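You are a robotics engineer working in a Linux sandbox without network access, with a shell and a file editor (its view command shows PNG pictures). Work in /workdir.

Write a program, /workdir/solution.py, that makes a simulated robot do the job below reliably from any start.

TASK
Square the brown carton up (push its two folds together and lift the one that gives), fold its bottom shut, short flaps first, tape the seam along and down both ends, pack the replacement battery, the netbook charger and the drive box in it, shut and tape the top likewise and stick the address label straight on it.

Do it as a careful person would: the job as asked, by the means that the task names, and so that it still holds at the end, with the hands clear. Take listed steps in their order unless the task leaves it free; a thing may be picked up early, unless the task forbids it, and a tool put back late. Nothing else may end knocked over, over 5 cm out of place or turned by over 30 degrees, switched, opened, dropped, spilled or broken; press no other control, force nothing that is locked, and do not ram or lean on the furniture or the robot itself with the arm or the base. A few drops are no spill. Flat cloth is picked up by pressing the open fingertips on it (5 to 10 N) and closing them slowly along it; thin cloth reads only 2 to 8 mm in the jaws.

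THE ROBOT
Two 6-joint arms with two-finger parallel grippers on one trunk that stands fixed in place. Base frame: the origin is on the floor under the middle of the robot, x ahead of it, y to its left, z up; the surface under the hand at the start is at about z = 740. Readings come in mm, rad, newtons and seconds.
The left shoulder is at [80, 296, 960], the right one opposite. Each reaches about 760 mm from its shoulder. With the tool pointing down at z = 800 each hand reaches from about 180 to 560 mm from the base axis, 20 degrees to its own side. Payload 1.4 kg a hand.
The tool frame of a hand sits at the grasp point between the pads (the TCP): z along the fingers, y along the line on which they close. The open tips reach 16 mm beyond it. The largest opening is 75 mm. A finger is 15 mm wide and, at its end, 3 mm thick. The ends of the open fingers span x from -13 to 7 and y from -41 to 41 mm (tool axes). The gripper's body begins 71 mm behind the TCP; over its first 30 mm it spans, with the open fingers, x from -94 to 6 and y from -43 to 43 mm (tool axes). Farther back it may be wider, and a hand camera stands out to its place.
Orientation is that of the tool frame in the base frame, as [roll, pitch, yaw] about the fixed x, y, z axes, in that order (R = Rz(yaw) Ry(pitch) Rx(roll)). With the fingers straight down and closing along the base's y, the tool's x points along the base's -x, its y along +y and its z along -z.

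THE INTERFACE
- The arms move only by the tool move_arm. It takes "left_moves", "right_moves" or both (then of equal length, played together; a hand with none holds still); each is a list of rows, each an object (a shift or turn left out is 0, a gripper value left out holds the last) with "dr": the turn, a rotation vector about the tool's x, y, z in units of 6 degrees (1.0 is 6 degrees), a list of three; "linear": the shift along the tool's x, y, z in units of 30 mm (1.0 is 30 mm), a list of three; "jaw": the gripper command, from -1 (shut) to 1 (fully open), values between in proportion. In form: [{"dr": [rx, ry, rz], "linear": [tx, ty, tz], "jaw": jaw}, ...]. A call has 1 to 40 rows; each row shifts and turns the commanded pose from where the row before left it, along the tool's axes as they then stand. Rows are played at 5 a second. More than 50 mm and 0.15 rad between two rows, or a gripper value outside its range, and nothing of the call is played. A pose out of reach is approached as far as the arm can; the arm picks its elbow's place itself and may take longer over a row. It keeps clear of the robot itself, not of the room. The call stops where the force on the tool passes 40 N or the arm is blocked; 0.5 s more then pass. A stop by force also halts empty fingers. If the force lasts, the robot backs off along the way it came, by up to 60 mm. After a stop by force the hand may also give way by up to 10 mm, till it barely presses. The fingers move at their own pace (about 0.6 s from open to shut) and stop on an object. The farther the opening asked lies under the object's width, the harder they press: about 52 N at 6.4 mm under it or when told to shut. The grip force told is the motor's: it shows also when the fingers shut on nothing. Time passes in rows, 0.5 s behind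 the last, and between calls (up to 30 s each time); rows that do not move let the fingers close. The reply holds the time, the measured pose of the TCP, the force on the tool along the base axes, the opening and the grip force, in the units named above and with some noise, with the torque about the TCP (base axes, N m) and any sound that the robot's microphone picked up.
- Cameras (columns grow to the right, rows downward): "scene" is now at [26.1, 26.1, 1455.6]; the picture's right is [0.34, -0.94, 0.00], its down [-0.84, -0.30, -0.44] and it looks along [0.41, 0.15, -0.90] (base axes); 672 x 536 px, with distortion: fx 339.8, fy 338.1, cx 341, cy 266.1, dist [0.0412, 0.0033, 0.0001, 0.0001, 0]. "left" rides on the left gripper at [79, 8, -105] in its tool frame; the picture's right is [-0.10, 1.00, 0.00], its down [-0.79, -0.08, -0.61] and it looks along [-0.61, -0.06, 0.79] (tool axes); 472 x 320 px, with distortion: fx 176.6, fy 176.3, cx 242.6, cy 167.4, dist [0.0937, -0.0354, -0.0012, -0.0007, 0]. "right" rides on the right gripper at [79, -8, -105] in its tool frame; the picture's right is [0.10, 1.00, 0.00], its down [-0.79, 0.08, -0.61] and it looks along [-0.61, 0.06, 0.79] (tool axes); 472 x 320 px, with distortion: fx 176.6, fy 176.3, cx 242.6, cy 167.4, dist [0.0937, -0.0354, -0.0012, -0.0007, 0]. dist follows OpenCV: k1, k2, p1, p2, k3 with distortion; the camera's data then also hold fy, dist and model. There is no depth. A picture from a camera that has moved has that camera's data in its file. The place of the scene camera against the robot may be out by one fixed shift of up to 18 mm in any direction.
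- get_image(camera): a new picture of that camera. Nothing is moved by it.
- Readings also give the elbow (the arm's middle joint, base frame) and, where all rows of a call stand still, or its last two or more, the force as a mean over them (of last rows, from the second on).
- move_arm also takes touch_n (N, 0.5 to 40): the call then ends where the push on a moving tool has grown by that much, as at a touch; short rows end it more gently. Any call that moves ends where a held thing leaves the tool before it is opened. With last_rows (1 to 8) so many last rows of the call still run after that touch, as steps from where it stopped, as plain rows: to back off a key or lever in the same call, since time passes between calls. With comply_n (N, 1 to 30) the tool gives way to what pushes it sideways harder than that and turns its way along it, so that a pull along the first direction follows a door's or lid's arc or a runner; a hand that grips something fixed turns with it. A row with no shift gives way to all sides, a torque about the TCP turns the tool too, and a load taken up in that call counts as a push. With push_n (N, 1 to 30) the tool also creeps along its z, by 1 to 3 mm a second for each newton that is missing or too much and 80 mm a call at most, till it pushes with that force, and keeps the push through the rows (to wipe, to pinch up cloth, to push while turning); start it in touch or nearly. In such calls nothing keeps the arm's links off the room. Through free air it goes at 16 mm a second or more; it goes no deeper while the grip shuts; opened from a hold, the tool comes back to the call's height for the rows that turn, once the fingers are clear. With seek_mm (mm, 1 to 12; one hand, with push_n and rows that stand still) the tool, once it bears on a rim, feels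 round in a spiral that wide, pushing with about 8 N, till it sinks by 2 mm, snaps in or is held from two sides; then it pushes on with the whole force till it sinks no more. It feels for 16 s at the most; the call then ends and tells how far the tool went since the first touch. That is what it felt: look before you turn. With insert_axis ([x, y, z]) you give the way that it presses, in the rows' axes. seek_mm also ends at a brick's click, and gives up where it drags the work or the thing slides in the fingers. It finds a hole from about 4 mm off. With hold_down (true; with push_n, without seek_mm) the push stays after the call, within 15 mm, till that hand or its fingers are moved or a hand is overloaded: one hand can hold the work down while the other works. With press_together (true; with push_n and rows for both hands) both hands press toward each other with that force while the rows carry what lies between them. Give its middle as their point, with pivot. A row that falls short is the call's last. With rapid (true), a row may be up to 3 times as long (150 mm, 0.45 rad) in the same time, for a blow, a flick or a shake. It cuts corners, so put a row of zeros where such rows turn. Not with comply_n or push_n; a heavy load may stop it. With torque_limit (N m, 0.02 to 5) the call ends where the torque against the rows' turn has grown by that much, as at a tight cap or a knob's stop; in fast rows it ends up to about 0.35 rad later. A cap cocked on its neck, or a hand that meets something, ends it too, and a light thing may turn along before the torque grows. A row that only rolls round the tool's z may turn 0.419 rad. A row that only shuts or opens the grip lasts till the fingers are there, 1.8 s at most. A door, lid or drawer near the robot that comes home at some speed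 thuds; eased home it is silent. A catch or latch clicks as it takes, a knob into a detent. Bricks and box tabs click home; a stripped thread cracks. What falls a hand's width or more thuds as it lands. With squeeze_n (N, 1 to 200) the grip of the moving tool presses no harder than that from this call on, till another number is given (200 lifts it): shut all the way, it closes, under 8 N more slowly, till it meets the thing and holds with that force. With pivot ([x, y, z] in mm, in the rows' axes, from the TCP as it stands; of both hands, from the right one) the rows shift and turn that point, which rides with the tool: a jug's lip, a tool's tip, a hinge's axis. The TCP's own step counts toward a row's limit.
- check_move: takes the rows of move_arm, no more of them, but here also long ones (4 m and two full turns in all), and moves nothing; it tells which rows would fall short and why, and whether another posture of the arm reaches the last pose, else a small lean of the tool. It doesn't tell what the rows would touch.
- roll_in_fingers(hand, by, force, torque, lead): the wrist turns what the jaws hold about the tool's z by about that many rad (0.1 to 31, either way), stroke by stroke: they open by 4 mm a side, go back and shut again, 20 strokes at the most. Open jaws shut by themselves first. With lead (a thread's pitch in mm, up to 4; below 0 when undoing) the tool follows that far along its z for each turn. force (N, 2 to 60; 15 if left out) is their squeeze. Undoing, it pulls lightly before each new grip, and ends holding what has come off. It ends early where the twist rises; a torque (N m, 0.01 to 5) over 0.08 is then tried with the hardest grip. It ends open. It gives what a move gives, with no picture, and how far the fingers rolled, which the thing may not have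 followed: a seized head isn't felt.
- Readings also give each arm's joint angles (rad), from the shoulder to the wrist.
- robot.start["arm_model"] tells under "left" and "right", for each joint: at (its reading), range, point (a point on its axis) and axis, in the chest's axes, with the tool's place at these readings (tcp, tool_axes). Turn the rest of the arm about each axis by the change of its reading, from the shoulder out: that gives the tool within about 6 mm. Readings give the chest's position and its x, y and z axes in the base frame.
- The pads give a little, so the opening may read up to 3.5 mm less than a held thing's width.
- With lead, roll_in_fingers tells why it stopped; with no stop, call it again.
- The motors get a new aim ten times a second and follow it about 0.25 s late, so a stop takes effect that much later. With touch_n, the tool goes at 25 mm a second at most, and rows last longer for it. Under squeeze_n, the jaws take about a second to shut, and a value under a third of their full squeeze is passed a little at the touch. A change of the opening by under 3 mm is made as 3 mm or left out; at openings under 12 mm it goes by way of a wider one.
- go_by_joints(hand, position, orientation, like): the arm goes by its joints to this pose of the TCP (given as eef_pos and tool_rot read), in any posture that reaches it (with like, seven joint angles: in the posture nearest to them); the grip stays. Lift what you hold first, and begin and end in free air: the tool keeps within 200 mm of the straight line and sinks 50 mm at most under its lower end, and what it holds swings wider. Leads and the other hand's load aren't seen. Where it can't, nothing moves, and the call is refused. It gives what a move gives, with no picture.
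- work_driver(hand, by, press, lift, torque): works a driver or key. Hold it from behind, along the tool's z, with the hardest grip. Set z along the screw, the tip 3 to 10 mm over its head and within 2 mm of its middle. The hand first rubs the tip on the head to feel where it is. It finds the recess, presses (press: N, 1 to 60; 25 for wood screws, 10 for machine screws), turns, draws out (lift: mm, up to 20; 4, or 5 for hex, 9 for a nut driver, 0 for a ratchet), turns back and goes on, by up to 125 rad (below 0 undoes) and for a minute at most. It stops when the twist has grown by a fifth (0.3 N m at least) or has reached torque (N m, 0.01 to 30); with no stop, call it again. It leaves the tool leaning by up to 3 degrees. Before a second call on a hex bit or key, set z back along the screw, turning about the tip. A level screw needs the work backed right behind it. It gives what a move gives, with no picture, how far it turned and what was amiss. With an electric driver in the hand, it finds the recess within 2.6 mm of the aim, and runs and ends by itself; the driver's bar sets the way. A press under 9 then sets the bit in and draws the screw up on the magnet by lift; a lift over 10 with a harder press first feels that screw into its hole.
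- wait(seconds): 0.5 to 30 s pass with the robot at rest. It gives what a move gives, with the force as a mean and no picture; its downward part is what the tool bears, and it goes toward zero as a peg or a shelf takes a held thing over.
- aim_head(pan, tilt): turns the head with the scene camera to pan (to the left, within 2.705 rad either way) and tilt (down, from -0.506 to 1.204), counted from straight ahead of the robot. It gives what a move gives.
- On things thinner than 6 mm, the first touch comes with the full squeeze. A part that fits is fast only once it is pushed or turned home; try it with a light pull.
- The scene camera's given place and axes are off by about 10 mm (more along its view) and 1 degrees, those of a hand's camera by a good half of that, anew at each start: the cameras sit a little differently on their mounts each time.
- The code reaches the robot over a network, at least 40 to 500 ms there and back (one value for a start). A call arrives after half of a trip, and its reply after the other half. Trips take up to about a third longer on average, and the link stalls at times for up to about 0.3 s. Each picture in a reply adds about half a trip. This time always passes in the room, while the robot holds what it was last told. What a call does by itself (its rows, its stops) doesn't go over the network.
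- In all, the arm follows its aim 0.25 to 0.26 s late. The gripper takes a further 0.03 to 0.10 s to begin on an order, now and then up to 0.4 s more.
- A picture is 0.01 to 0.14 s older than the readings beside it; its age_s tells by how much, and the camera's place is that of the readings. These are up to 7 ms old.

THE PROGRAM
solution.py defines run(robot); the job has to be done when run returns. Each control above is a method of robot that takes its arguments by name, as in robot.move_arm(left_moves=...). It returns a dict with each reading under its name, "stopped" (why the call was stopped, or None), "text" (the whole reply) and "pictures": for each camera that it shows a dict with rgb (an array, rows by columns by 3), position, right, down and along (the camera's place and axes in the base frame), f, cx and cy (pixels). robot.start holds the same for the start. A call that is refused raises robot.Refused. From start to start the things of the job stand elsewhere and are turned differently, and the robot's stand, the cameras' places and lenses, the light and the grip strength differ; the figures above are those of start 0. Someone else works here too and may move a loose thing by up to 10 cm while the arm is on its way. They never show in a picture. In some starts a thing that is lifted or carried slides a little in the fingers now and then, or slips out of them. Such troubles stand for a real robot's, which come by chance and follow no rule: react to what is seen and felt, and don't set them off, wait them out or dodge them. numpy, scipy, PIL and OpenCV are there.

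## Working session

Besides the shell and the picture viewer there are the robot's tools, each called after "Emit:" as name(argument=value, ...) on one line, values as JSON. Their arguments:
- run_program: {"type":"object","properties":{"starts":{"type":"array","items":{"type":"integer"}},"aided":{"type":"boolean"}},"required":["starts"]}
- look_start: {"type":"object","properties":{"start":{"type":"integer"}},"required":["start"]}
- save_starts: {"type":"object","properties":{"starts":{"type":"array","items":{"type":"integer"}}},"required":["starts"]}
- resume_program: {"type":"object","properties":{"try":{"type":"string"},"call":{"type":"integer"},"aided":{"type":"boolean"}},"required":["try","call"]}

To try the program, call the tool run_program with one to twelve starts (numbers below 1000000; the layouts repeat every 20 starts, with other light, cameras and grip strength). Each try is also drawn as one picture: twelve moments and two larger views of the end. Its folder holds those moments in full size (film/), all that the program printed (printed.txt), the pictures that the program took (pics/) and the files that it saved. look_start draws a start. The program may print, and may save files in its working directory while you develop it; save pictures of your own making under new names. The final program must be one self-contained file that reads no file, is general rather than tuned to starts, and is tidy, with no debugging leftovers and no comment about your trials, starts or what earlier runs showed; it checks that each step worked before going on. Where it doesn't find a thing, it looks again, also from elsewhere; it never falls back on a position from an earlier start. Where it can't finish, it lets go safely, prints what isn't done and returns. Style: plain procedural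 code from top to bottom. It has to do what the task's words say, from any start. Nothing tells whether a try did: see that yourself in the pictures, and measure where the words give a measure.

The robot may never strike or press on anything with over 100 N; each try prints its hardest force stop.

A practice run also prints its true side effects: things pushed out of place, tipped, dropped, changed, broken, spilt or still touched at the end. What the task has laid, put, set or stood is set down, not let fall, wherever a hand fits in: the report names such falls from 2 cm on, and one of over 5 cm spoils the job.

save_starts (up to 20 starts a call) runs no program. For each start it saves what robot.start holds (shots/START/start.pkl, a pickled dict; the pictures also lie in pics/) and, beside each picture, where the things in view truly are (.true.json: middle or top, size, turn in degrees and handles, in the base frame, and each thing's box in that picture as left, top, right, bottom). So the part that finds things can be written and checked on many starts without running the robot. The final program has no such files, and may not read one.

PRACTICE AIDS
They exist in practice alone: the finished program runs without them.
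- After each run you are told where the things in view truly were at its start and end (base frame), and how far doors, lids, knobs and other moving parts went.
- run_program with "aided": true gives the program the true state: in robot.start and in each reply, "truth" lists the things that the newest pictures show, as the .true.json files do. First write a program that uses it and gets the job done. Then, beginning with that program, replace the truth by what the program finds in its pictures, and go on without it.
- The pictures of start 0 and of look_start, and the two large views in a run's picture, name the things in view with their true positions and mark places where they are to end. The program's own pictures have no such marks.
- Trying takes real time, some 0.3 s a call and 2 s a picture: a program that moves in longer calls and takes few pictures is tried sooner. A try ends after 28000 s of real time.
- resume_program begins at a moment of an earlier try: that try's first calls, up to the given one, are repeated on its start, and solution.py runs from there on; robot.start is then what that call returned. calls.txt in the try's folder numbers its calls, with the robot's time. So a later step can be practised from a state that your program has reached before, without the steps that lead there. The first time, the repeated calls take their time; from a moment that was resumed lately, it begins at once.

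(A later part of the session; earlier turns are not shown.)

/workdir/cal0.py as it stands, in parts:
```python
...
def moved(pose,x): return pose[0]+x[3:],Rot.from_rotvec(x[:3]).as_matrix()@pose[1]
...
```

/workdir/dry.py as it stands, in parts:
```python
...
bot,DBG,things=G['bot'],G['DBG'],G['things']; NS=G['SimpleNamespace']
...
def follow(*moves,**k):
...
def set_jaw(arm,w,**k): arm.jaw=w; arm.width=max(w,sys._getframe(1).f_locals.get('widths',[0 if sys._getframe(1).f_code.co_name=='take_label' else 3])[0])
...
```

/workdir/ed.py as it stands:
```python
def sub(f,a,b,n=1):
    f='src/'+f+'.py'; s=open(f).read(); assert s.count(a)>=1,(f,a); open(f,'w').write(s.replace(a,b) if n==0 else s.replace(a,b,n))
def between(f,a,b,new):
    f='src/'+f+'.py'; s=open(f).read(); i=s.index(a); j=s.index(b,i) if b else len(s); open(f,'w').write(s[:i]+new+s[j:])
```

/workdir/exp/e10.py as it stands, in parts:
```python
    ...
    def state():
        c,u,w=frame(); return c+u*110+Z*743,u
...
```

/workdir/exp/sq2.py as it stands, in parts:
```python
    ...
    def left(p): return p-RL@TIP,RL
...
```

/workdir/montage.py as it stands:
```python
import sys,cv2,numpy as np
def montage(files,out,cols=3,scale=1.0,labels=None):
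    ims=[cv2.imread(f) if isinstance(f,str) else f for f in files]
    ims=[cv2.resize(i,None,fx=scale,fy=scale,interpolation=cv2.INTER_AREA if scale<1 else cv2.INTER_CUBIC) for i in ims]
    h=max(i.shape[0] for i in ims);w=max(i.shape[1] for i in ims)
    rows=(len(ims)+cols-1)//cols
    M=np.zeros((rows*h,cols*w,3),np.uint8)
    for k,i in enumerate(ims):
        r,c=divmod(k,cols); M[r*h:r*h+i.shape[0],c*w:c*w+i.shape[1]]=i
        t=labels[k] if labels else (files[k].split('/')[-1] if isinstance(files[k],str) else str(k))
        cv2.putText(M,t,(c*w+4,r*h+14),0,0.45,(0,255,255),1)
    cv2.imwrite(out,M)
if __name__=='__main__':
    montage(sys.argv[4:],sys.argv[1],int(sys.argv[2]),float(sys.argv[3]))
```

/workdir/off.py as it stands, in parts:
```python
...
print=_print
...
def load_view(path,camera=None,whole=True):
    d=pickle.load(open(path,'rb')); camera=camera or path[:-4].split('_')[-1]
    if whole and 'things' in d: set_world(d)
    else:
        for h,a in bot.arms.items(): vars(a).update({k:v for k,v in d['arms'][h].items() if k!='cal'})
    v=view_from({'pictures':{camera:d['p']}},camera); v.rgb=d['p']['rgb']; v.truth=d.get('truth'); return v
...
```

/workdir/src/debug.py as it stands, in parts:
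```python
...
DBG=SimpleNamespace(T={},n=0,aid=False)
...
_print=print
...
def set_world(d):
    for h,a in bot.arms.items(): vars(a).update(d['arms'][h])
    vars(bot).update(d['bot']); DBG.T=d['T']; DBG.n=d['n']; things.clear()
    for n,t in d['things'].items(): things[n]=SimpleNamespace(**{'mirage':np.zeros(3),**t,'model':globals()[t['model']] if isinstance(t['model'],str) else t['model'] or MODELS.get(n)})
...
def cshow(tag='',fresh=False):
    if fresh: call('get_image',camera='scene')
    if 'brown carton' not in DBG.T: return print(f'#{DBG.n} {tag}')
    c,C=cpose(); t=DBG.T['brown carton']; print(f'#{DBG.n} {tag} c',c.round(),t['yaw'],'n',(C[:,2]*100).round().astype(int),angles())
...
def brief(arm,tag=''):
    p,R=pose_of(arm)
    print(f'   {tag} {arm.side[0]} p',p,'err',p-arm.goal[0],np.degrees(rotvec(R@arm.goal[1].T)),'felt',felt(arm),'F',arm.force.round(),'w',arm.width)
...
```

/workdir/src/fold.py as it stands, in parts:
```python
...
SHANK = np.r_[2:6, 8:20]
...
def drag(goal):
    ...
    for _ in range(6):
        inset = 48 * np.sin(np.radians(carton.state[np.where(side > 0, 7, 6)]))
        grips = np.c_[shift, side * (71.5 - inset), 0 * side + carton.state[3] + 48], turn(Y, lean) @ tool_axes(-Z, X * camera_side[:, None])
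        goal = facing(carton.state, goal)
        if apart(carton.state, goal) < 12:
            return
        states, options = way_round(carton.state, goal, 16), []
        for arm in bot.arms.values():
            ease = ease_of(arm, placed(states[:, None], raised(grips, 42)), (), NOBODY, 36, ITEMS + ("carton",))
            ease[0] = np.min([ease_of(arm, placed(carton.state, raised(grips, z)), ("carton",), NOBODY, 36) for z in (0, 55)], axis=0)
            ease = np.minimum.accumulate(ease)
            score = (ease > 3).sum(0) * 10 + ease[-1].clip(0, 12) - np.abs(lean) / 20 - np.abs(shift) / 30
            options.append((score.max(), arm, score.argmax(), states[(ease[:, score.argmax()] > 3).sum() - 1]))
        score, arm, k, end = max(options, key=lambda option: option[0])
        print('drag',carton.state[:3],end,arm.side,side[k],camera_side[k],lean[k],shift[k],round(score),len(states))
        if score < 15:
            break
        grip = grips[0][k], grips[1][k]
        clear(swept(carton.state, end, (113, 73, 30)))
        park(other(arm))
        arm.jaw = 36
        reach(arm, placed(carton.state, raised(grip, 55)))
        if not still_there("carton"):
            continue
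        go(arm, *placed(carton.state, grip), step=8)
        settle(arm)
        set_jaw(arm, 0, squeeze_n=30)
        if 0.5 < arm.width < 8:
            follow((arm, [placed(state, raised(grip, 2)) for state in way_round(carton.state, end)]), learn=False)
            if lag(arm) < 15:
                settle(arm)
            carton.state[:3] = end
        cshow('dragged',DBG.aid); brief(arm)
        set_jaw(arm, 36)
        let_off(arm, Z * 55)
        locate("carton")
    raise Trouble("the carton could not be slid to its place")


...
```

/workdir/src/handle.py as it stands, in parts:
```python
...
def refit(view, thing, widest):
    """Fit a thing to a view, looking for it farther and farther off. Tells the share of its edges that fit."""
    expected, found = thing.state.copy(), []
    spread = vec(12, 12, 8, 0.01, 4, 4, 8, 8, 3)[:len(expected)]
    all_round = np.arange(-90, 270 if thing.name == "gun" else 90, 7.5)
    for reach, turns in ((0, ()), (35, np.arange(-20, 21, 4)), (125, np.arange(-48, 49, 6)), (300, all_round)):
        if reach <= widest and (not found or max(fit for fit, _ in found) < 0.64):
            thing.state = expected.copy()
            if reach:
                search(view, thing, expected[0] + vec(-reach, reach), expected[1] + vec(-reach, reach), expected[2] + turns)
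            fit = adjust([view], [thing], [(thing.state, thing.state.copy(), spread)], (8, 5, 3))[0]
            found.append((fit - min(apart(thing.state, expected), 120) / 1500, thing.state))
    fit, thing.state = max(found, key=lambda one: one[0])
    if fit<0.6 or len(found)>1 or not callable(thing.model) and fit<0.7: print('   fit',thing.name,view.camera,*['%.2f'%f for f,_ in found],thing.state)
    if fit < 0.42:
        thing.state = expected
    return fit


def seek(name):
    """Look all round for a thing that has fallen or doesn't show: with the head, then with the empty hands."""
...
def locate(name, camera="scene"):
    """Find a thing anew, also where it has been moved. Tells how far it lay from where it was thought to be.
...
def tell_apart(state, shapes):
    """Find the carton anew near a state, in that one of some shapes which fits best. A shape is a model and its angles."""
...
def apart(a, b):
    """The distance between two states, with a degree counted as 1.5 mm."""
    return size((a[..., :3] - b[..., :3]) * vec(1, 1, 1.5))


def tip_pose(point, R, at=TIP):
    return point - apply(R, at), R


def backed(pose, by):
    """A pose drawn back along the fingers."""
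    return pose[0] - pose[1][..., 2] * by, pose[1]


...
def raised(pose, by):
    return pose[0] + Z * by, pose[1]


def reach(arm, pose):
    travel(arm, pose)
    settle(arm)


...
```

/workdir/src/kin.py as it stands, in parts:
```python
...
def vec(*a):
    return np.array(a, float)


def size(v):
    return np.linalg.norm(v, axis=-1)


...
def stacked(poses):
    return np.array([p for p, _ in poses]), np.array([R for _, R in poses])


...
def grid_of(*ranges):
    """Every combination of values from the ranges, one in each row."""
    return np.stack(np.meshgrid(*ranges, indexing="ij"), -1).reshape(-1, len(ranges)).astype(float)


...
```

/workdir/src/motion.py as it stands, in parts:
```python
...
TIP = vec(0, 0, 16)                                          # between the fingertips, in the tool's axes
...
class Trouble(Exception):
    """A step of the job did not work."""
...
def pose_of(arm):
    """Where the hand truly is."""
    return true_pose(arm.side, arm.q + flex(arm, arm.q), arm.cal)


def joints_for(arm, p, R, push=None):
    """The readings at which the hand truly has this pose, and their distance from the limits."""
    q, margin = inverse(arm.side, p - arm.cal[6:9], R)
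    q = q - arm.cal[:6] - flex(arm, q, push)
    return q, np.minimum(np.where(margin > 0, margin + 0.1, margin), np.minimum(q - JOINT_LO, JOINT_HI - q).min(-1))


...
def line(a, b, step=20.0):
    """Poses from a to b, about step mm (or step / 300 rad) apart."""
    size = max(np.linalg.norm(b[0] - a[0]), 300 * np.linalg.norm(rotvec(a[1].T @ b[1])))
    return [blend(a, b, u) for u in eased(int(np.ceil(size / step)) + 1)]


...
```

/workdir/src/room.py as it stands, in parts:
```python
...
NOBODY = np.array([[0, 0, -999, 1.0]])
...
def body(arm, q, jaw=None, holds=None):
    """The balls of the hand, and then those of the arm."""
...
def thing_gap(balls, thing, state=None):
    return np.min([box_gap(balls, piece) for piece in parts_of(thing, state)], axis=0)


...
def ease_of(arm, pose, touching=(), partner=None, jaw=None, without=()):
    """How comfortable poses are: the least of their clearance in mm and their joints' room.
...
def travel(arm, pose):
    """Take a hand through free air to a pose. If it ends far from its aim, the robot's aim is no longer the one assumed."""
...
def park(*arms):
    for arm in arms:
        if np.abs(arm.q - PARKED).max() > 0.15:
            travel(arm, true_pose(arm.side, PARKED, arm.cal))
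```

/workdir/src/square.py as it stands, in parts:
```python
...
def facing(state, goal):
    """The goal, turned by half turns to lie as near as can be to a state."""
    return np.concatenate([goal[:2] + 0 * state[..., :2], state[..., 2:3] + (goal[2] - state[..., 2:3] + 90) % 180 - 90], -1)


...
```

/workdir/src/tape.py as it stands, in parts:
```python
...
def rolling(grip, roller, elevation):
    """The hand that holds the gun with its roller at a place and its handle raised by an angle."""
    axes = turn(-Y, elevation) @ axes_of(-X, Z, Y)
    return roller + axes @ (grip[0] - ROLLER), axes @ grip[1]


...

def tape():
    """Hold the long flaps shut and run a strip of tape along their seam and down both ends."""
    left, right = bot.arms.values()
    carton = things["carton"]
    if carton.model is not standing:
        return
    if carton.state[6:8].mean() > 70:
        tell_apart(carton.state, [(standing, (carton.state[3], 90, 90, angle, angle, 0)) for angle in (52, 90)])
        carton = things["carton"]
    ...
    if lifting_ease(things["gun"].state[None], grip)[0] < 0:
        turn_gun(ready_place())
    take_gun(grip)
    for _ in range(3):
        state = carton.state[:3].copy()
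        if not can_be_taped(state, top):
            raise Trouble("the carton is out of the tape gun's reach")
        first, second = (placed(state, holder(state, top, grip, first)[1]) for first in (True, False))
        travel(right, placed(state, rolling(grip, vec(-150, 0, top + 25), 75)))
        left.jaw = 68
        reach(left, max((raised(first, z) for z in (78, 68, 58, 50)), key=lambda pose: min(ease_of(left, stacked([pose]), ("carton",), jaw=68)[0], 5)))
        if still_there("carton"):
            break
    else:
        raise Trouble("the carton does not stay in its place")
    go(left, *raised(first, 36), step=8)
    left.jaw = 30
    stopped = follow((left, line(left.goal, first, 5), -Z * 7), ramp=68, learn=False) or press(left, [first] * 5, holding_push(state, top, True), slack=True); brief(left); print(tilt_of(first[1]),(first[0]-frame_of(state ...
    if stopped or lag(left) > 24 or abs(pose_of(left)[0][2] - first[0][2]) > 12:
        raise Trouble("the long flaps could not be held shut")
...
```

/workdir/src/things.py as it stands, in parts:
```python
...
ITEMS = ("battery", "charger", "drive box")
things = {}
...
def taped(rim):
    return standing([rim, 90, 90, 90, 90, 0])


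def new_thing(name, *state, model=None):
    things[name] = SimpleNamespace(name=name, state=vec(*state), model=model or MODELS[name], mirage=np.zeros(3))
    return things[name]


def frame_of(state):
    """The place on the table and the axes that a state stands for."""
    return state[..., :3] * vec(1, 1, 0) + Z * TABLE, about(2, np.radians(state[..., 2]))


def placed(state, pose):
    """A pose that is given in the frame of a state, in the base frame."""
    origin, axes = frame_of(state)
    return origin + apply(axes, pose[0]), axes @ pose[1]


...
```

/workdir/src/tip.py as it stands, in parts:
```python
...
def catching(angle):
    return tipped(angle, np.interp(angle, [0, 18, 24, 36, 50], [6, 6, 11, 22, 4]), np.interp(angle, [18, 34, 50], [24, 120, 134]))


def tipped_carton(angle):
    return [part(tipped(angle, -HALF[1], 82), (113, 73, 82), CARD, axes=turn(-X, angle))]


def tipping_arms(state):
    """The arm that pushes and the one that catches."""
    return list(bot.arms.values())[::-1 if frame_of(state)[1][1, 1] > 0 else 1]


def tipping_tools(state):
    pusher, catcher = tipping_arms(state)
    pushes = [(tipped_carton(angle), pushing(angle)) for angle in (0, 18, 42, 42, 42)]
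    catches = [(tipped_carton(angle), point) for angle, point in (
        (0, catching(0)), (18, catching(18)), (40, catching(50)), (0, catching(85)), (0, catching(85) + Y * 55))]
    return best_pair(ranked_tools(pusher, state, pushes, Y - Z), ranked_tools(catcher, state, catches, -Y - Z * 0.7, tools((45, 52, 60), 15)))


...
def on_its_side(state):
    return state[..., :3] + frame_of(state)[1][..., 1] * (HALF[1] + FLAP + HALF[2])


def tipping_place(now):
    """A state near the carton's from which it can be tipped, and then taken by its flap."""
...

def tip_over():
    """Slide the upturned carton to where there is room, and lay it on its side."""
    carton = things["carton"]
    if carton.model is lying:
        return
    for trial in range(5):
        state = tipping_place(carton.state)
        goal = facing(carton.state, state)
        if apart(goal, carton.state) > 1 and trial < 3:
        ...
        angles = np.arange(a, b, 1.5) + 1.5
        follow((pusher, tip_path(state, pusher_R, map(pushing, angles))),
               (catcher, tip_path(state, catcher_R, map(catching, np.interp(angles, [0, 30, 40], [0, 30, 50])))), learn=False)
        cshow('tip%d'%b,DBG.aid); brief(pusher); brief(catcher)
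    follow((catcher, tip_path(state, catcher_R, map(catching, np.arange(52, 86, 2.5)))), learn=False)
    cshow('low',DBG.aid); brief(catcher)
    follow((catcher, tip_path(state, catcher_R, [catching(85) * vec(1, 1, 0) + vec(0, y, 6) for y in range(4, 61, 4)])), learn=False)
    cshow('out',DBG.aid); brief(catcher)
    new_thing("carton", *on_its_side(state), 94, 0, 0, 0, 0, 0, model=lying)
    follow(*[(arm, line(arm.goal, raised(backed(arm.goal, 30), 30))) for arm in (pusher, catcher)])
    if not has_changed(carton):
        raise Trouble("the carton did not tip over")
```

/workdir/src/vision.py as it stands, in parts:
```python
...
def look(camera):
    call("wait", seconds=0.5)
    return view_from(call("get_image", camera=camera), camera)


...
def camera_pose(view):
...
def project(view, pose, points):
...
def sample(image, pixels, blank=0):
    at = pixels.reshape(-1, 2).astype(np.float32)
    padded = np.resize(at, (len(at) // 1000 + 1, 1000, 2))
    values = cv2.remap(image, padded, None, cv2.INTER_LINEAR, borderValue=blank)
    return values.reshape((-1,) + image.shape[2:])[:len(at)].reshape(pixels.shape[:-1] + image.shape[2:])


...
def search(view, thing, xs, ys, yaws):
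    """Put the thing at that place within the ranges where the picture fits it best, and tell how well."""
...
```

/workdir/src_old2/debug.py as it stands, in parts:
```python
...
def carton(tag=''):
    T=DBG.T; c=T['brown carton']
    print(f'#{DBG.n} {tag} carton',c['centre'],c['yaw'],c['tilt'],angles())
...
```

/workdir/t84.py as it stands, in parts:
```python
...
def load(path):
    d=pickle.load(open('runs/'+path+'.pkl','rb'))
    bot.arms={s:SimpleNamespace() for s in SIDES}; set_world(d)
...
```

```bash
cd /workdir && export OMP_NUM_THREADS=1 OPENBLAS_NUM_THREADS=1 && cat > t91.py <<'EOF'
exec(open('off.py').read())
for run in sys.argv[1:]:
    d=pickle.load(open(f'runs/{run}/ck_t.pkl','rb')); set_world(d)
    c=things['carton']; st=facing(tipping_place.__defaults__ or c.state,c.state) if 0 else c.state.copy()
    best=None
    for s in (st,st+vec(0,0,180)):
        pu,ca=tipping_arms(s); e=size(pose_of(ca)[0]+pose_of(ca)[1]@TIP-(frame_of(s)[0]+frame_of(s)[1]@(catching(0)+Y*22)))
        if best is None or e<best[0]: best=e,s,ca
    e,s,ca=best; Rc=frame_of(s)[1].T@ca.goal[1]; out=[]
    for a in (10,18,21,24,27,30,33,36):
        pose=placed(s,tip_pose(catching(np.interp(a,[0,30,40],[0,30,50])),Rc)); g=thing_gap(body(ca,joints_for(ca,*pose)[0],0),SimpleNamespace(model=tipped_carton(a),state=s))
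        out.append('%d:%d/%d'%(a,g[SHANK].min(),g[SHANK].argmin()))
    print(run,round(e),Rc[:,2],Rc[:,0],*out,'score',round(tipping_tools(s)[0]))
EOF
python t91.py 103_start100 103_start115 104_start128 104_start132 104_start134 104_start135 103_start101 103_start102 104_start123 104_start124 104_start130 104_start136
```

```text
103_start100 9 [-0.2 -0.8 -0.6] [ 0.9  0.1 -0.4] 10:9/0 18:0/10 21:-3/10 24:0/10 27:5/1 30:5/1 33:17/0 36:14/0 score 14
103_start115 1 [-0.2 -0.8 -0.6] [ 0.9  0.1 -0.4] 10:10/0 18:1/10 21:-2/10 24:0/10 27:6/1 30:6/1 33:18/0 36:15/0 score 17
104_start128 1 [-0.2 -0.7 -0.7] [ 1.  -0.3 -0. ] 10:10/0 18:5/0 21:3/8 24:0/8 27:4/8 30:6/2 33:18/0 36:15/0 score 24
104_start132 1 [ 0.  -0.7 -0.7] [1. 0. 0.] 10:8/0 18:3/0 21:2/10 24:0/10 27:3/10 30:4/1 33:16/1 36:14/0 score 21
104_start134 1 [ 0.  -0.7 -0.7] [1. 0. 0.] 10:8/0 18:3/0 21:2/10 24:0/10 27:3/10 30:4/1 33:15/1 36:14/0 score 20
104_start135 1 [ 0.  -0.7 -0.7] [1. 0. 0.] 10:9/0 18:4/0 21:2/10 24:0/10 27:4/10 30:5/1 33:16/1 36:14/0 score 21
103_start101 7 [-0.  -0.8 -0.6] [ 1. -0. -0.] 10:13/0 18:8/0 21:9/0 24:9/0 27:10/0 30:11/0 33:21/0 36:19/0 score 28
103_start102 1 [ 0.  -0.8 -0.6] [1. 0. 0.] 10:12/0 18:8/0 21:8/0 24:9/0 27:10/0 30:11/0 33:21/0 36:18/0 score 23
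104_start123 1 [-0.  -0.8 -0.6] [ 1. -0. -0.] 10:13/0 18:8/0 21:9/0 24:10/0 27:11/0 30:12/0 33:22/0 36:19/0 score 28
104_start124 2 [ 0.  -0.8 -0.6] [1. 0. 0.] 10:13/0 18:8/0 21:9/0 24:10/0 27:11/0 30:12/0 33:22/0 36:19/0 score 28
104_start130 4 [ 0.  -0.8 -0.6] [1. 0. 0.] 10:12/0 18:8/0 21:9/0 24:9/0 27:10/0 30:11/0 33:21/0 36:19/0 score 28
104_start136 1 [ 0.  -0.8 -0.6] [1. 0. 0.] 10:13/0 18:8/0 21:9/0 24:10/0 27:11/0 30:12/0 33:22/0 36:19/0 score 28
```

```bash
cd /workdir && export OMP_NUM_THREADS=1 OPENBLAS_NUM_THREADS=1 && cat > t92.py <<'EOF'
exec(open('off.py').read())
import re
print=lambda *a:None
def tape_colour(view, carton):
    origin, axes = frame_of(carton.state)
    points = origin + grid_of(range(-90, 91, 15), (-52, 0, 52), (164,)) @ axes.T
    colours = sample(view.colours, project(view, camera_pose(view), points))
    c=colours.reshape(-1,3,3) if np.ptp(points[:3,2])==0 and abs(size(points[0]-points[1])-52)<1 else colours.reshape(3,-1,3).transpose(1,0,2)
    return np.median(c[:,1]-c[:,::2].max(1),axis=0)
for d in sorted(glob.glob('runs/10[34]_start*')):
    t=open(d+'/log.txt').read(); m=re.search(r'checkpoint t call (\d+)',t); m9=re.search(r'checkpoint 9 call (\d+)',t)
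    if not m or not m9: continue
    fs=sorted(glob.glob(d+'/v*_scene.pkl'),key=lambda f:int(f.split('/v')[1].split('_')[0])); n=[int(f.split('/v')[1].split('_')[0]) for f in fs]
    c8=int(re.search(r'checkpoint 8 call (\d+)',t).group(1))
    a=[f for f,k in zip(fs,n) if k>c8][0]; b=[f for f,k in zip(fs,n) if k>int(m.group(1))][0]
    v=load_view(a); c=things['carton']; refit(v,c,125); ca=tape_colour(v,c)
    old=pickle.load(open(d+'/ck_t.pkl','rb'))['things']['carton']['state']
    v=load_view(b); c=new_thing('carton',*old,model=taped(161)); f=refit(v,c,125); cb=tape_colour(v,c)
    _print(d[5:],'taped %.2f %.2f'%tuple(ca[1:]),'| after fit %.2f  %.2f %.2f'%(f,*cb[1:]))
EOF
python t92.py; grep -n "def grid_of" -A3 src/kin.py src/things.py
```

```text
103_start100 taped 0.41 0.20 | after fit 0.24  0.08 -0.01
103_start101 taped 0.22 0.14 | after fit 0.26  -0.01 -0.00
103_start102 taped 0.44 0.20 | after fit 0.30  -0.04 -0.03
103_start105 taped 0.33 0.18 | after fit 0.37  -0.01 -0.01
103_start107 taped 0.41 0.18 | after fit 0.43  -0.01 -0.00
103_start109 taped 0.36 0.19 | after fit 0.37  -0.02 -0.01
103_start113 taped 0.39 0.19 | after fit 0.27  -0.03 -0.02
103_start115 taped 0.23 0.14 | after fit 0.48  -0.01 -0.01
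103_start117 taped 0.39 0.19 | after fit 0.45  -0.02 -0.02
103_start119 taped 0.39 0.19 | after fit 0.41  0.02 0.00
104_start123 taped 0.31 0.18 | after fit 0.36  -0.03 -0.01
104_start124 taped 0.36 0.18 | after fit 0.42  -0.02 0.00
104_start126 taped 0.40 0.19 | after fit 0.33  0.07 0.01
104_start127 taped 0.36 0.18 | after fit 0.55  -0.03 -0.03
104_start128 taped 0.42 0.18 | after fit 0.44  -0.00 -0.00
104_start129 taped 0.39 0.19 | after fit 0.31  -0.02 -0.01
104_start130 taped 0.33 0.16 | after fit 0.39  -0.01 -0.00
104_start132 taped 0.46 0.18 | after fit 0.45  0.40 0.17
104_start134 taped 0.42 0.20 | after fit 0.36  0.04 0.01
104_start135 taped 0.29 0.16 | after fit 0.49  -0.02 -0.01
104_start136 taped 0.38 0.17 | after fit 0.33  -0.01 -0.00
src/kin.py:67:def grid_of(*ranges):
src/kin.py-68-    """Every combination of values from the ranges, one in each row."""
src/kin.py-69-    return np.stack(np.meshgrid(*ranges, indexing="ij"), -1).reshape(-1, len(ranges)).astype(float)
src/kin.py-70-
```

```bash
cd /workdir && cat > tmp/e.py <<'EOF'
from ed import *
sub('tip','np.interp(angle, [0, 18, 24, 36, 50], [6, 6, 11, 22, 4])','np.interp(angle, [0, 16, 23, 36, 50], [6, 6, 17, 22, 4])')
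sub('tip','''        (0, catching(0)), (18, catching(18)), (40, catching(50)),''','''        (0, catching(0)), (21, catching(18)), (28, catching(24)), (40, catching(50)),''')
between('tip','''    new_thing("carton", *on_its_side(state), 94''',None,'''    new_thing("carton", *on_its_side(state), 94, 0, 0, 0, 0, 0, model=lying)
    follow(*[(arm, line(arm.goal, raised(backed(arm.goal, 30), 30))) for arm in (pusher, catcher)])
    park(pusher, catcher)
    if tape_is_on_top(carton):
        things["carton"] = carton
        raise Trouble("the carton did not tip over")
    locate("carton")
''')
sub('tip','''def tip_over():''','''def tape_is_on_top(carton):
    """Whether the carton still stands bottom up: lying, it has nearly the same outline, but no strip on top that is redder than the card."""
    view, tipped_one = look("scene"), things.pop("carton")
    refit(view, carton, 125)
    things["carton"] = tipped_one
    origin, axes = frame_of(carton.state)
    points = origin + grid_of(range(-90, 91, 15), (-52, 0, 52), (164,)) @ axes.T
    red = sample(view.colours, project(view, camera_pose(view), points))[:, 2].reshape(-1, 3)
    return np.median(red[:, 1] - red[:, ::2].max(1)) > 0.07


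def tip_over():''')
sub('handle','''    expected, found = thing.state.copy(), []
    spread =''','''    expected, found = thing.state.copy(), []
    expected[6:8] *= expected[6:8] > 30     # a long flap that is not creased stands straight
    spread =''')
sub('tape','''        travel(right, placed(state, rolling(grip, vec(-150, 0, top + 25), 75)))
        left.jaw = 68
        reach(left, max((raised(first, z) for z in (78, 68, 58, 50)), key=lambda pose: min(ease_of(left, stacked([pose]), ("carton",), jaw=68)[0], 5)))
''','''        travel(right, first_in_reach(right, [placed(state, rolling(grip, vec(-150, 0, top + z), 75)) for z in (25, 10, -5, -20, -35)]))
        left.jaw = 68
        reach(left, first_in_reach(left, [raised(first, z) for z in (78, 68, 58, 50)]))
''')
sub('tape','''def tape():''','''def first_in_reach(arm, poses):
    return poses[np.minimum(ease_of(arm, stacked(poses), without=("carton",)), 5).argmax()]


def tape():''')
between('fold','''            ease = ease_of(arm, placed(states[:, None], raised(grips, 42)), (), NOBODY, 36''','''            ease = np.minimum.accumulate''','''            ease = ease_of(arm, placed(states[:, None], raised(grips, 42)), (), NOBODY, 48, ITEMS + ("carton",))
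            ease[0] = np.min([ease_of(arm, placed(carton.state, raised(grips, z)), ("carton",), NOBODY, 48) for z in (0, 55)], axis=0)
''')
sub('fold','''        arm.jaw = 36
        reach(arm, placed(carton.state, raised(grip, 55)))''','''        arm.jaw = 48
        reach(arm, placed(carton.state, raised(grip, 55)))''')
sub('fold','''        cshow('dragged',DBG.aid); brief(arm)
        set_jaw(arm, 36)''','''        cshow('dragged',DBG.aid); brief(arm)
        set_jaw(arm, 48)''')
EOF
PYTHONPATH=. python tmp/e.py; sed -n '/===== 10/,/===== 11/p' runs/104_start126/log.txt | cut -c1-170 | grep -v "leaflet" | head -70
```

```text
===== 10 pack it t 1178.0
   fit carton scene 0.63 0.61 0.63 [390.5  80.  255.1  94.  -11.7  -4.4  -0.4  -3.8  -2.7]
pack battery [-0. 32.] left [np.float64(7.0), np.float64(-56.0), np.float64(4.0), np.float64(-421.0)]
move battery 6 left [523. 230. -11.] [ 322. -128.   19.] 0.0 ('charger', 'drive box') -inf
   at l p [522.3 233.5 757.4] err [-1.1 -1.2 -2.6] [0.2 0.3 0.3] felt [0.1 0.  0.7] F [-5.  1.  2.] w 65.5
take battery left 45.8
   in hand battery ('left',) [1.] [ 2.2 -0.2  2.8  0.1  0.4 -0.1]
   fit battery left 0.59 0.61 0.59 [ 329.6 -127.6   18.8]
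#617  battery true [332.0, -128.0, 749.0] -161.0 0 mine [ 329.6 -127.6   18.8]
pack battery [-0. 32.] left [np.float64(7.0), np.float64(-56.0), np.float64(7.0), np.float64(-56.0)]
   fit battery left 0.46 0.49 0.52 [ 371.7 -113.1   18.4]
pack battery [-0. 32.] left [np.float64(7.0), np.float64(-56.0), np.float64(7.0), np.float64(-73.0)]
   fit battery left 0.43 0.50 0.64 [ 321.2 -129.1   18.4]
pack battery [-0. 32.] left [np.float64(7.0), np.float64(-56.0), np.float64(7.0), np.float64(-56.0)]
   fit battery left 0.42 0.53 0.35 [ 355.2 -120.3   18.2]
pack battery [-0. 32.] left [np.float64(7.0), np.float64(-56.0), np.float64(7.0), np.float64(-67.0)]
   fit battery left 0.33 0.48 0.48 [ 324.5 -129.8   18.9]
pack battery [-0. 32.] left [np.float64(7.0), np.float64(-56.0), np.float64(7.0), np.float64(-56.0)]
   fit battery left 0.62 0.62 0.66 [ 358.6 -115.8   18.2]
Trouble: the battery could not be packed
pack battery [-0. 32.] left [np.float64(7.0), np.float64(-55.0), np.float64(7.0), np.float64(-80.0)]
   fit battery left 0.55 0.65 [ 323.3 -129.2   18.4]
pack battery [-0. 32.] left [np.float64(7.0), np.float64(-55.0), np.float64(7.0), np.float64(-55.0)]
   fit battery left 0.63 0.69 [ 356.8 -118.4   18.1]
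pack battery [-0. 32.] left [np.float64(7.0), np.float64(-55.0), np.float64(7.0), np.float64(-75.0)]
   fit battery left 0.42 0.54 0.57 [ 326.5 -127.3   17.8]
pack battery [-0. 32.] left [np.float64(7.0), np.float64(-55.0), np.float64(7.0), np.float64(-55.0)]
   fit battery left 0.65 [ 318.4 -130.6   18.4]
   at l p [ 330.1 -127.9  763.1] err [ 0.  -1.2  1.9] [-0.5  0.  -0.5] felt [ 0.1  0.5 -0.2] F [-2.  1.  6.] w 64.8
take battery left 45.8
   in hand battery ('left',) [0.8] [ 0.3 -0.2  1.3  0.1 -2.4 -0.3]
    l p [416.6  59.4 775.2] err [-0.4 -0.3  0.5] [ 0.  -0.  -0.1] felt [ 0.1 -0.1 -0.2] F [-1.  0. -2.] w 45.8
     near b10/p6:3 b10/p7:4 b9/p7:4 b8/p7:7
   up l p [415.4  63.7 797.8] err [-3.6  4.4 -7. ] [1.2 1.4 0.3] felt [0.1 0.  1.8] F [-0. -1. -4.] w 55.6
   s0 l p [378.   68.5 799.7] err [ 0.6 -0.3 -0.6] [ 0.3 -0.4  0.2] felt [0.  0.1 0.2] F [ 6. -2. -2.] w 0.0
   s1 l p [376.6  68.6 772.7] err [-0.7 -0.2  2.5] [-0.6 -0.2 -0.6] felt [ 0.1 -0.1 -1.2] F [-2. -0.  3.] w 0.0
   s2 l p [416.7  59.2 776.6] err [ 6.2 -2.1  2.5] [-0.5 -1.2  0.6] felt [0.9 0.1 0.4] F [ 4. -2. -4.] w 0.0
#717 out c [410.  72. 787.] 77.0 n [  0   0 100] btf:-5 lw:88
   true in carton [ 9.2 64.1 16. ] -180.0931853388825 0
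pack charger [-58. -13.] right [np.float64(7.0), np.float64(9.0), np.float64(7.0), np.float64(9.0)]
   fit charger right 0.48 0.48 0.48 [241.4 202.7  88.3]
   at r p [240.8 198.5 763.7] err [-0.5 -0.2 -1.1] [-0.3 -0.  -0.1] felt [-0.1  0.   0.3] F [-2. -8.  2.] w 58.8
take charger right 39.9
   in hand charger ('right',) [0.8] [-2.6 -0.1  6.6  0.1 -0.2 -0.2]
    r p [408.1 135.6 771.5] err [0.8 1.4 1.6] [ 0.6 -0.7  0.2] felt [-0.6 -0.8  0.2] F [ 0. -1. -1.] w 39.9
     near b14/p0:3 b15/p0:3 b4/p5:7 b4/p4:7
   up r p [404.1 132.9 797. ] err [-1.2 -1.6 -2.9] [-0.2  0.3  0.1] felt [-0.1 -0.3  0.7] F [-0. -0. -3.] w 49.7
#750 out c [412.  77. 787.] 77.0 n [  0   0 100] btf:-5 lw:88
   true in carton [-59.3  -1.9  21. ] -359.93077558172047 0
pack drive box [ 50. -18.] left [np.float64(8.0), np.float64(-85.0), np.float64(-230.0), np.float64(-233.0)]
move drive box 4 right [597. -29.  76.] [ 447. -128.    1.] 45.0 () -inf
   at r p [597.7 -36.  760.1] err [ 3.1  0.1 -0.5] [ 0.3 -0.2 -0.1] felt [-0.1 -0.3  0.3] F [-12.  -4.   2.] w 74.9
take drive box right 54.9
   in hand drive box ('right',) [0.9] [ 3.1 -0.1 -0.1 -0.1  0.9 -0. ]
#774  drive box true [449.0, -130.0, 751.0] 2.0 0 mine [ 443.8 -127.4    1.5]
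pack drive box [ 50. -18.] left [np.float64(8.0), np.float64(-85.0), np.float64(8.0), np.float64(-85.0)]
   fit drive box left 0.49 0.18 0.16 [ 445.7 -128.4    1.9]
   at l p [ 450.2 -130.7  762.6] err [-0.5 -2.5  1. ] [-0.4 -0.2 -0.4] felt [-0.2  0.5  0. ] F [-9. 10.  1.] w 74.9
take drive box left 54.9
   fit carton scene 0.60 0.69 [403.   79.3 256.6  94.   -0.   -4.7  -0.5  -3.9  -2.3]
   in hand drive box ('left',) [1.] [ 0.8  0.3  2.8  0.1 -0.7  0.2]
    l p [376.2  28.6 773. ] err [0.2 0.2 0.2] [0.1 0.1 0. ] felt [ 0.1 -0.1 -0.2] F [ 1. -1. -1.] w 54.9
     near b21/p6:0 b10/p4:7 b10/p5:7 b19/p1:10
   up l p [374.5  29.6 801.3] err [ 0.4  0.7 -1.5] [0.6 0.3 0. ] felt [ 0.2 -0.4  0.3] F [ 0.  1. -3.] w 66.8
#810 out c [413.  76. 787.] 78.0 n [  0   0 100] btf:-5 lw:88
   true in carton [48.9 -9.9 18. ] -359.5776691406353 0
#811 done c [413.  76. 787.] 78.0 n [  0   0 100] btf:-5 lw:88
== checkpoint 11 call 811
===== 11 fold the top's short flaps t 1612.7
```

```bash
cd /workdir && sed -n '/===== 7/,/===== 8/p' runs/104_start134/log.txt | cut -c1-150 | grep -v leaflet | head -64; sed -n '/===== 12/,/===== 13/p' runs/104_start136/log.txt | cut -c1-150| grep -v leaflet | head -60
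```

```text
===== 7 tape the bottom t 848.5
   at r p [ 339.8 -366.2  767.6] err [ 0.4  0.8 -1.4] [-0.3 -0.1  0. ] felt [-1.  -0.4  2.3] F [-1. -1.  2.] w 49.8
take gun right 21.8
   fit carton scene 0.56 0.55 0.56 [434.1 102.1 161.1 161.   90.5  80.   48.3  47.3   2.5]
    l p [352.2 130.6 922.4] err [ 0.5 -0.2  4.6] [-0.2 -0.2 -0.2] felt [  3.2  -1.3 -18.9] F [-3.  1. 17.] w 30.0
29.999999999999993 [ 88.   -0.  177.9]
#448 held c [438. 108. 856.] -18.0 n [   0    0 -100] lw:88
   in hand gun ('right', 'left', 'scene') [0.8 0.1 0.8] [ 0.2 -0.1  0.8 -0.1 -0.  -0. ]
      centre [ 588.9   50.7 1073. ] true [593.0, 60.0, 1076.0] z [-32.  -94.7   0.3] roller [576.5  54.4 923.9] {'yaw': -16.0, 'tilt': 91, 'foot_top_z
    r p [ 563.8   59.1 1046.2] err [ 1.  -1.5 -3.3] [-0.3  0.5 -0.1] felt [-0. -0.  0.] F [ 3.  2. -3.] w 21.8
    r p [ 563.9   60.3 1049. ] err [ 1.1 -0.3 -0.5] [ 0.2 -0.3 -0.1] felt [ 0.  0. -0.] F [ 1.  0. -5.] w 21.8
   (-134, -36) [-0. -0.  1.] [-0. -0. -0.]
  [462] heard: rip
   (-126, -36) [ 3.  2. -0.] [ 1. -0. -0.]
   (-125, -36) [-1. -0.  1.] [6. 0. 0.]
  [464] heard: rip
   (-125, -26) [-0.  0.  6.] [ 6. -1. -0.]
   (-125, -13) [ 1. -1.  4.] [ 5. -1. -1.]
   (-126, -11) [-2. -1. -2.] [0. 1. 1.]
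   (-126, 18) [ 2.  3. -5.] [-0. -1. -0.]
   (-102, 19) [ 1.  2. -3.] [-0. -1. -1.]
   (-97, 13) [-1.  1. -4.] [ 0. -0. -1.]
  [470] heard: rip
   (-95, 12) [ 1. -2. -0.] [ 1. -0. -7.]
  [471] heard: rip
   (-85, 12) [ 0. -0.  1.] [  1.  -1. -12.]
  [475] heard: rip
  [475] STOP stopped in row 13 (right hand): the arm was blocked; the commanded pose is now the measured one
   benign [array([-1.,  0.,  6.])]
   (-55, 12) [-4. -0.  2.] [  1.  -1. -12.]
  [478] heard: rip
   (-20, 12) [-0.  2.  3.] [  0.  -2. -13.]
  [479] heard: rip
   (15, 12) [-2. -0.  4.] [  1.  -2. -13.]
  [480] heard: rip
   (55, 12) [-2.  2.  3.] [  0.  -2. -13.]
    l p [518.4 134.7 918.9] err [ 0.7 -0.7  5.7] [-0.3 -1.8 -0.6] felt [ -3.6   1.  -12.8] F [ 2. -1. 11.] w 0.0
61.999999999999986 [-67.7 -57.2 173.2]
  [488] heard: rip
   (85, 12) [-0.  4.  3.] [ -1.  -3. -12.]
  [489] heard: rip
   (98, 12) [ 4. -0.  1.] [-1. -3. -8.]
   (100, 13) [ 1.  1. -2.] [-1. -2. -2.]
   (112, 17) [1. 0. 0.] [-1. -2. -1.]
   (130, 12) [ 1. -0.  2.] [-1. -2. -2.]
   (129, -14) [ 4. -1.  0.] [-1. -2. -2.]
   (125, -17) [-1.  0.  0.] [-2. -2. -1.]
  [495] heard: rip
   (125, -19) [-7.  3.  2.] [-7. -2. -1.]
   (125, -32) [-3.  3. -6.] [-6. -1. -2.]
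   (125, -44) [-2.  1. -2.] [-7. -2. -2.]
   (126, -42) [-2. -4. -4.] [-0.  1.  0.]
   (127, -40) [ 1. -1. -3.] [-1. -2. -1.]
   (135, -40) [ 5. -4.  1.] [-1. -3. -3.]
   (160, -35) [ 3. -4. -1.] [-0. -2. -2.]
rips [2. 8. 1.]
Trouble: the tape did not stick all the way
  [505] heard: snap
   in hand gun ('right',) [0.7] [-0.1 -0.2  6.   0.5  4.1 -0. ]
#516  gun true [355.0, -318.0, 769.0] 50.0 0 mine [ 350.5 -328.3   50.2]
   fit carton scene 0.48 0.42 0.44 [437.6  90.7 168.3 161.   90.4  78.7  73.2  83.6   0.9]
   fit carton scene 0.53 0.50 0.50 [436.5  91.4 169.1 161.   88.7  90.1  56.6  50.3   2.8]
   fit carton scene 0.54 0.54 0.54 [436.7  90.4 168.9 161.   90.   89.4  72.4  76.2   1.9]
shapes [np.float64(0.53), np.float64(0.54)] [436.7  90.4 168.9 161.   90.   89.4  72.4  76.2   1.9]
===== 12 fold the top's long flaps t 1677.3
drag [399.8  64.  256. ] [425.  80. 345.] left -1.0 -1.0 -10.0 0.0 122 11
#845 dragged c [425.  71. 788.] 165.0 n [  0   1 100] ltf:87 lw:87 rtf:82
    l p [406.5  11.  885.1] err [0.1 0.3 1.1] [-0.1  0.2 -0.1] felt [-0. -0. -0.] F [-2. -0. -5.] w 2.8
tools 26 [ 4. -6. -7.] [-6. -7.  4.] [ 0.  7. -7.] [ 9. -4. -4.]
#862 lg15 c [425.  70. 787.] 165.0 n [  0   0 100] ftf:20 ltf:87 lw:87 rtf:82
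     [ 1.8  6.  -2.1] [1. 5. 5.] [-1.7 -7.3 -0.5] [ 0.  1. -1.]
#866 lg34 c [424.  69. 787.] 164.0 n [  0   0 100] ftf:36 ltf:88 lw:87 rtf:82
     [ 3.1  3.9 -5. ] [0. 8. 8.] [-1.3 -4.6 -0.4] [ 0. -0. -0.]
#869 lg55 c [424.  69. 787.] 164.0 n [  0   0 100] ftf:55 ltf:88 lw:87 rtf:85
     [ 2.7  1.5 -6.4] [ 1. 10.  7.] [-1.1 -3.7 -0.2] [ 0. -0. -1.]
#877 off c [424.  66. 787.] 164.0 n [  0   0 100] ftf:51 ltf:88 lw:87 rtf:84
  [884] STOP stopped in row 4 (right hand): the arm was blocked (hand on something outside); the commanded pose is now the measured one
   benign [array([-3., -3., -1.]), array([-3., -6., -6.])]
#887 lg15 c [422.  65. 787.] 163.0 n [  0   0 100] btf:14 ftf:50 ltf:88 lw:87 rtf:85
     [-1.9 -6.3 -1.8] [-3. -3. -1.] [ 2.7  9.8 -1.1] [-3. -6. -6.]
  [888] STOP stopped in row 4 (right hand): the arm was blocked (hand on something outside); the commanded pose is now the measured one
   benign [array([-2., -0., -4.]), array([ -4., -10.,  -8.])]
  [892] STOP stopped in row 4 (right hand): the arm was blocked (hand on something outside); the commanded pose is now the measured one
   benign [array([ 3.,  7., -9.]), array([ -6., -14., -11.])]
#895 lg34 c [420.  56. 787.] 161.0 n [  0   0 100] btf:14 ftf:50 ltf:88 lw:88 rtf:85
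     [-1.9 -8.1 -2.6] [ 3.  7. -9.] [ 3.6 10.6 -2. ] [ -6. -14. -11.]
  [896] STOP stopped in row 4 (right hand): the arm was blocked (hand on something outside); the commanded pose is now the measured one
   benign [array([  7.,  12., -14.]), array([ -8., -17., -13.])]
  [899] STOP stopped in row 4 (right hand): the arm was blocked (hand on something outside); the commanded pose is now the measured one
#904 lg55 c [414.  62. 787.] 156.0 n [  0   0 100] btf:4 ftf:50 ltf:88 lw:88 rtf:85
     [-1.5 -3.3  0. ] [ 1. -0. -0.] [0.6 0.  0.1] [0. 0. 0.]
#906 off c [419.  70. 787.] 161.0 n [  0   0 100] btf:4 ftf:50 ltf:88 lw:88 rtf:85
Trouble: a long flap did not go down
tools 26 [ 4. -6. -7.] [-6. -7.  4.] [ 0.  7. -7.] [ 9. -4. -4.]
#924 lg15 c [419.  70. 787.] 161.0 n [  0   0 100] btf:16 ftf:50 ltf:88 lw:88 rtf:85
     [-1.7 -7.2 -2.2] [1. 0. 1.] [ 2.7  7.5 -1.1] [-2. -2. -2.]
  [925] STOP stopped in row 4 (right hand): the arm was blocked (hand on something outside); the commanded pose is now the measured one
   benign [array([ 2., -1., -0.]), array([-2., -5., -4.])]
#930 lg34 c [420.  66. 788.] 159.0 n [  0   0 100] btf:31 ftf:50 ltf:88 lw:88 rtf:87
     [-1.3 -7.1 -5. ] [2. 0. 1.] [ 2.8  7.4 -1.2] [-1. -4. -3.]
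#933 lg55 c [420.  67. 788.] 159.0 n [  0   0 100] btf:53 ftf:50 ltf:88 lw:88 rtf:88
     [-0.8 -3.6 -5.9] [ 0. -2. -0.] [ 2.4  5.4 -1.2] [-2. -3. -2.]
#941 off c [420.  67. 788.] 159.0 n [  0   0 100] btf:51 ftf:50 ltf:88 lw:88 rtf:88
#943 done c [420.  67. 788.] 159.0 n [  0   0 100] btf:51 ftf:50 ltf:88 lw:88 rtf:88
== checkpoint 13 call 943
===== 13 tape the top t 1872.1
```

```bash
cd /workdir && cat > tmp/e.py <<'EOF'
from ed import *
between('handle','''def locate(name, camera="scene"):''','''def tell_apart(''','''def locate(name, camera="scene"):
    """Find a thing anew, also where it has been moved. Tells how far it lay from where it was thought to be.

    Where a hand's camera doesn't show it in its place, the hands make way for the head's, and come back if it is still there."""
    thing = things[name]
    expected = thing.state.copy()
    if camera == "scene" or refit(look(camera), thing, 125) < 0.42 or apart(thing.state, expected) > 20:
        poses = [(arm, arm.goal) for arm in bot.arms.values() if not len(arm.holds)]
        park(*[arm for arm, _ in poses])
        if refit(look("scene"), thing, 300) < 0.42:
            seek(name)
        if camera != "scene":
            if apart(thing.state, expected) > 14:
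                return np.inf
            for arm, pose in poses:
                reach(arm, pose)
            thing.state = expected.copy()
            if refit(look(camera), thing, 0) < 0.5 or apart(thing.state, expected) > 18:
                thing.state = expected
    return apart(thing.state, expected)


''')
EOF
PYTHONPATH=. python tmp/e.py; cat dry.py; cat src/survey.py | sed -n '/^def survey(/,$p'
```

```text
"""dry-run solution.py without the simulator: arms go exactly to their goals, every look confirms the belief. usage: dry.py [layout]"""
import sys,pickle,glob,numpy as np,time
G={'__name__':'x'}; exec(open('solution.py').read(),G)
bot,DBG,things=G['bot'],G['DBG'],G['things']; NS=G['SimpleNamespace']
def mk(side): return NS(side=side,bias=np.zeros(6),drive=np.zeros(6),cal=np.zeros(15),load=None,held=None,holds=(),push=np.zeros(3),point=G['TIP'],jaw=75.,width=75.,q=G['PARKED'].copy(),force=np.zeros(3))
def call(name,**a): DBG.n+=1; bot.reply={'stopped':None,'heard':'rip'}; return bot.reply
def follow(*moves,**k):
    DBG.n+=1; n=max(len(m[1]) for m in moves); wm,wg,wa,wt=99,99,99,99; bot.heard='rip'
    for i in range(n):
        for arm,path,*push in moves:
            if push: arm.push=np.array(push[0],float)
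            arm.goal=path[min(i,len(path)-1)]; arm.q,m=G['joints_for'](arm,*arm.goal); wm=min(wm,np.degrees(m)); arm.aim=arm.goal; arm.width=max(arm.jaw,3)
        B=[G['body'](a,a.q) for a in bot.arms.values()]
        wa=min(wa,G['ball_gap'](*B).min()); wg=min(wg,*[G['trunk_gap'](a,a.q) for a in bot.arms.values()])
        wt=min([wt]+[G['thing_gap'](np.vstack(B),things[t]).min() for t in ('leaflet','feeder') if t in things])
    if wm<-4 or wg<3 or wa<22 or wt<3:
        f=sys._getframe(1); names=[]
        while f and len(names)<3: names.append(f.f_code.co_name); f=f.f_back
        print(f'   !! {DBG.n} {names} {[m[0].side[0] for m in moves]} margin {wm:.0f} trunk {wg:.0f} arms {wa:.0f} fixed {wt:.0f}',np.degrees(moves[0][0].q).round() if wm<2 else '')
def set_jaw(arm,w,**k): arm.jaw=w; arm.width=max(w,sys._getframe(1).f_locals.get('widths',[0 if sys._getframe(1).f_code.co_name=='take_label' else 3])[0])
def restore(robot,path):
    d=pickle.load(open('/workdir/runs/'+path+'.pkl','rb')); bot.arms={s:mk(s) for s in G['SIDES']}; G['set_world'](d)
    return bot.arms['left'],bot.arms['right'],d['extra']
def connect(robot):
    bot.arms={s:mk(s) for s in G['SIDES']}
    for a in bot.arms.values(): a.goal=a.aim=G['pose_of'](a)
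    return bot.arms['left'],bot.arms['right']
def survey():
    exec(open('layouts.py').read(),G); G['glob']=glob; assert G['layout'](int(sys.argv[1]))
nop=lambda *a,**k:None
G.update(felt=lambda a:a.push+1e-3,call=call,follow=follow,restore=restore,set_jaw=set_jaw,connect=connect,survey=survey,look=nop,refit=lambda v,t,w:0.7+0.01*(len(t.state)>8 and t.state[8]==3),grip_seen=lambda a,n,g,c:g,
  **{n:nop for n in 'snap checkpoint brief cshow settle tshow flapshow heldshow errs views lshow nearest laidshow'.split()})
if 'DRY' in G: G['DRY'](G)
DBG.dry=1; G['print']=print; bot.robot=NS(Refused=KeyboardInterrupt,start={}); bot.reply={}; t=time.time(); G['run'](bot.robot); print('dry end, calls',DBG.n,'cpu %.0f'%(time.time()-t))
def survey():
    new_thing("all", 0, 0, 0, model=[part((450, 0, 0), (400, 700, 85), UNSEEN), part((800, 150, 133), (190, 300, 133), UNSEEN)])
    park(*bot.arms.values())
    del things["all"]
    scene, series = find_all(), []
    targets = [parts_of(things[name])[0][0] for name in ITEMS + ("feeder", "gun")] * 2
    origin, axes = frame_of(things["carton"].state)
    targets += [origin + axes @ vec(x, y, 5) for x in (-110, 250) for y in (-110, 110)]
    for arm in bot.arms.values():
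        series.append([])
        for pose in survey_poses(arm, np.array(targets), 9):
            travel(arm, pose)
            series[-1].append(look(arm.side))
        park(arm)
    if np.median(calibrate(scene, series)) < 0.4:
        raise Trouble("the cameras' pictures don't agree")
    for arm in bot.arms.values():
        arm.goal, arm.bias = pose_of(arm), np.zeros(6)
    bot.table = table_edges(scene)
```

```bash
cd /workdir && cat layouts.py | cut -c1-220; grep -H "^moved" runs/10[34]_start*/log.txt | cut -c1-150 | head -20; cat jumps.py | cut -c1-200
```

```text
"""layouts as perceived in earlier runs"""
def layout(s):
    things.clear()
    for r in sorted(glob.glob('/workdir/runs/*_start*/ck_survey.pkl'))[::-1]:
        if int(r.split('start')[1].split('/')[0])%20==s:
            d=pickle.load(open(r,'rb')); bot.table=d['bot']['table']
            for n,t in d['things'].items(): new_thing(n,*t['state'])
            return True
    if not os.path.exists(f'/workdir/tmp/ba{s}.pkl'): return False
    for n,st in pickle.load(open(f'/workdir/tmp/ba{s}.pkl','rb'))['states'].items(): new_thing(n.replace('flat ',''),*st)
    bot.table=(max(205,things['leaflet'].state[0]-600),things['leaflet'].state[1]+260); return True
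def top_view(extra=(),label=''):
    k=.3; im=np.full((int(750*k),int(1150*k),3),255,np.uint8); px=lambda p:np.int32(np.round(np.c_[(500-p[:,1])*k,(850-p[:,0])*k]))
    cv2.polylines(im,[px(np.array([[bot.table[0],-700],[bot.table[0],bot.table[1]],[900,bot.table[1]]]))],0,(150,150,150)); cv2.polylines(im,[px(np.array([[160,-425],[160,425]]))],0,(0,0,0))
    for parts,col in [(parts_of(t),{'carton':(30,100,160),'gun':(0,0,255),'feeder':(0,140,0)}.get(n,(0,0,0))) for n,t in things.items()]+list(extra):
        for p in parts: cv2.polylines(im,[cv2.convexHull(px(balls_of([p])))],1,col,1)
    cv2.putText(im,label,(2,im.shape[0]-3),0,.38,(0,0,200)); return im
runs/104_start124/log.txt:moved charger [308.8 112.4  58.5] [377.1 164.3  57.6]
runs/104_start126/log.txt:moved battery [524.2 232.4 -11.5] [495.5 253.2  -0.1]
runs/104_start126/log.txt:moved battery [495.5 253.2  -0.1] [523.2 229.8 -11.4]
import pickle,sys,glob,numpy as np
for run in sys.argv[1:]:
    last={}
    for f in sorted(glob.glob(f'runs/{run}/v*.pkl'),key=lambda f:int(f.split('/v')[-1].split('_')[0])):
        d=pickle.load(open(f,'rb')); n=f.split('/')[-1][:-4]
        for t in d['truth'] or []:
            k=t['name']
            if 'flap' in k or 'wall' in k or 'inside' in k: continue
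            c=np.r_[t['centre'],t.get('yaw') or 0]
            if k in last and np.abs(c-last[k][1]).max()>5: print(run[-2:],last[k][0],n,k[-7:],last[k][1].astype(int),c.astype(int))
            last[k]=n,c
```

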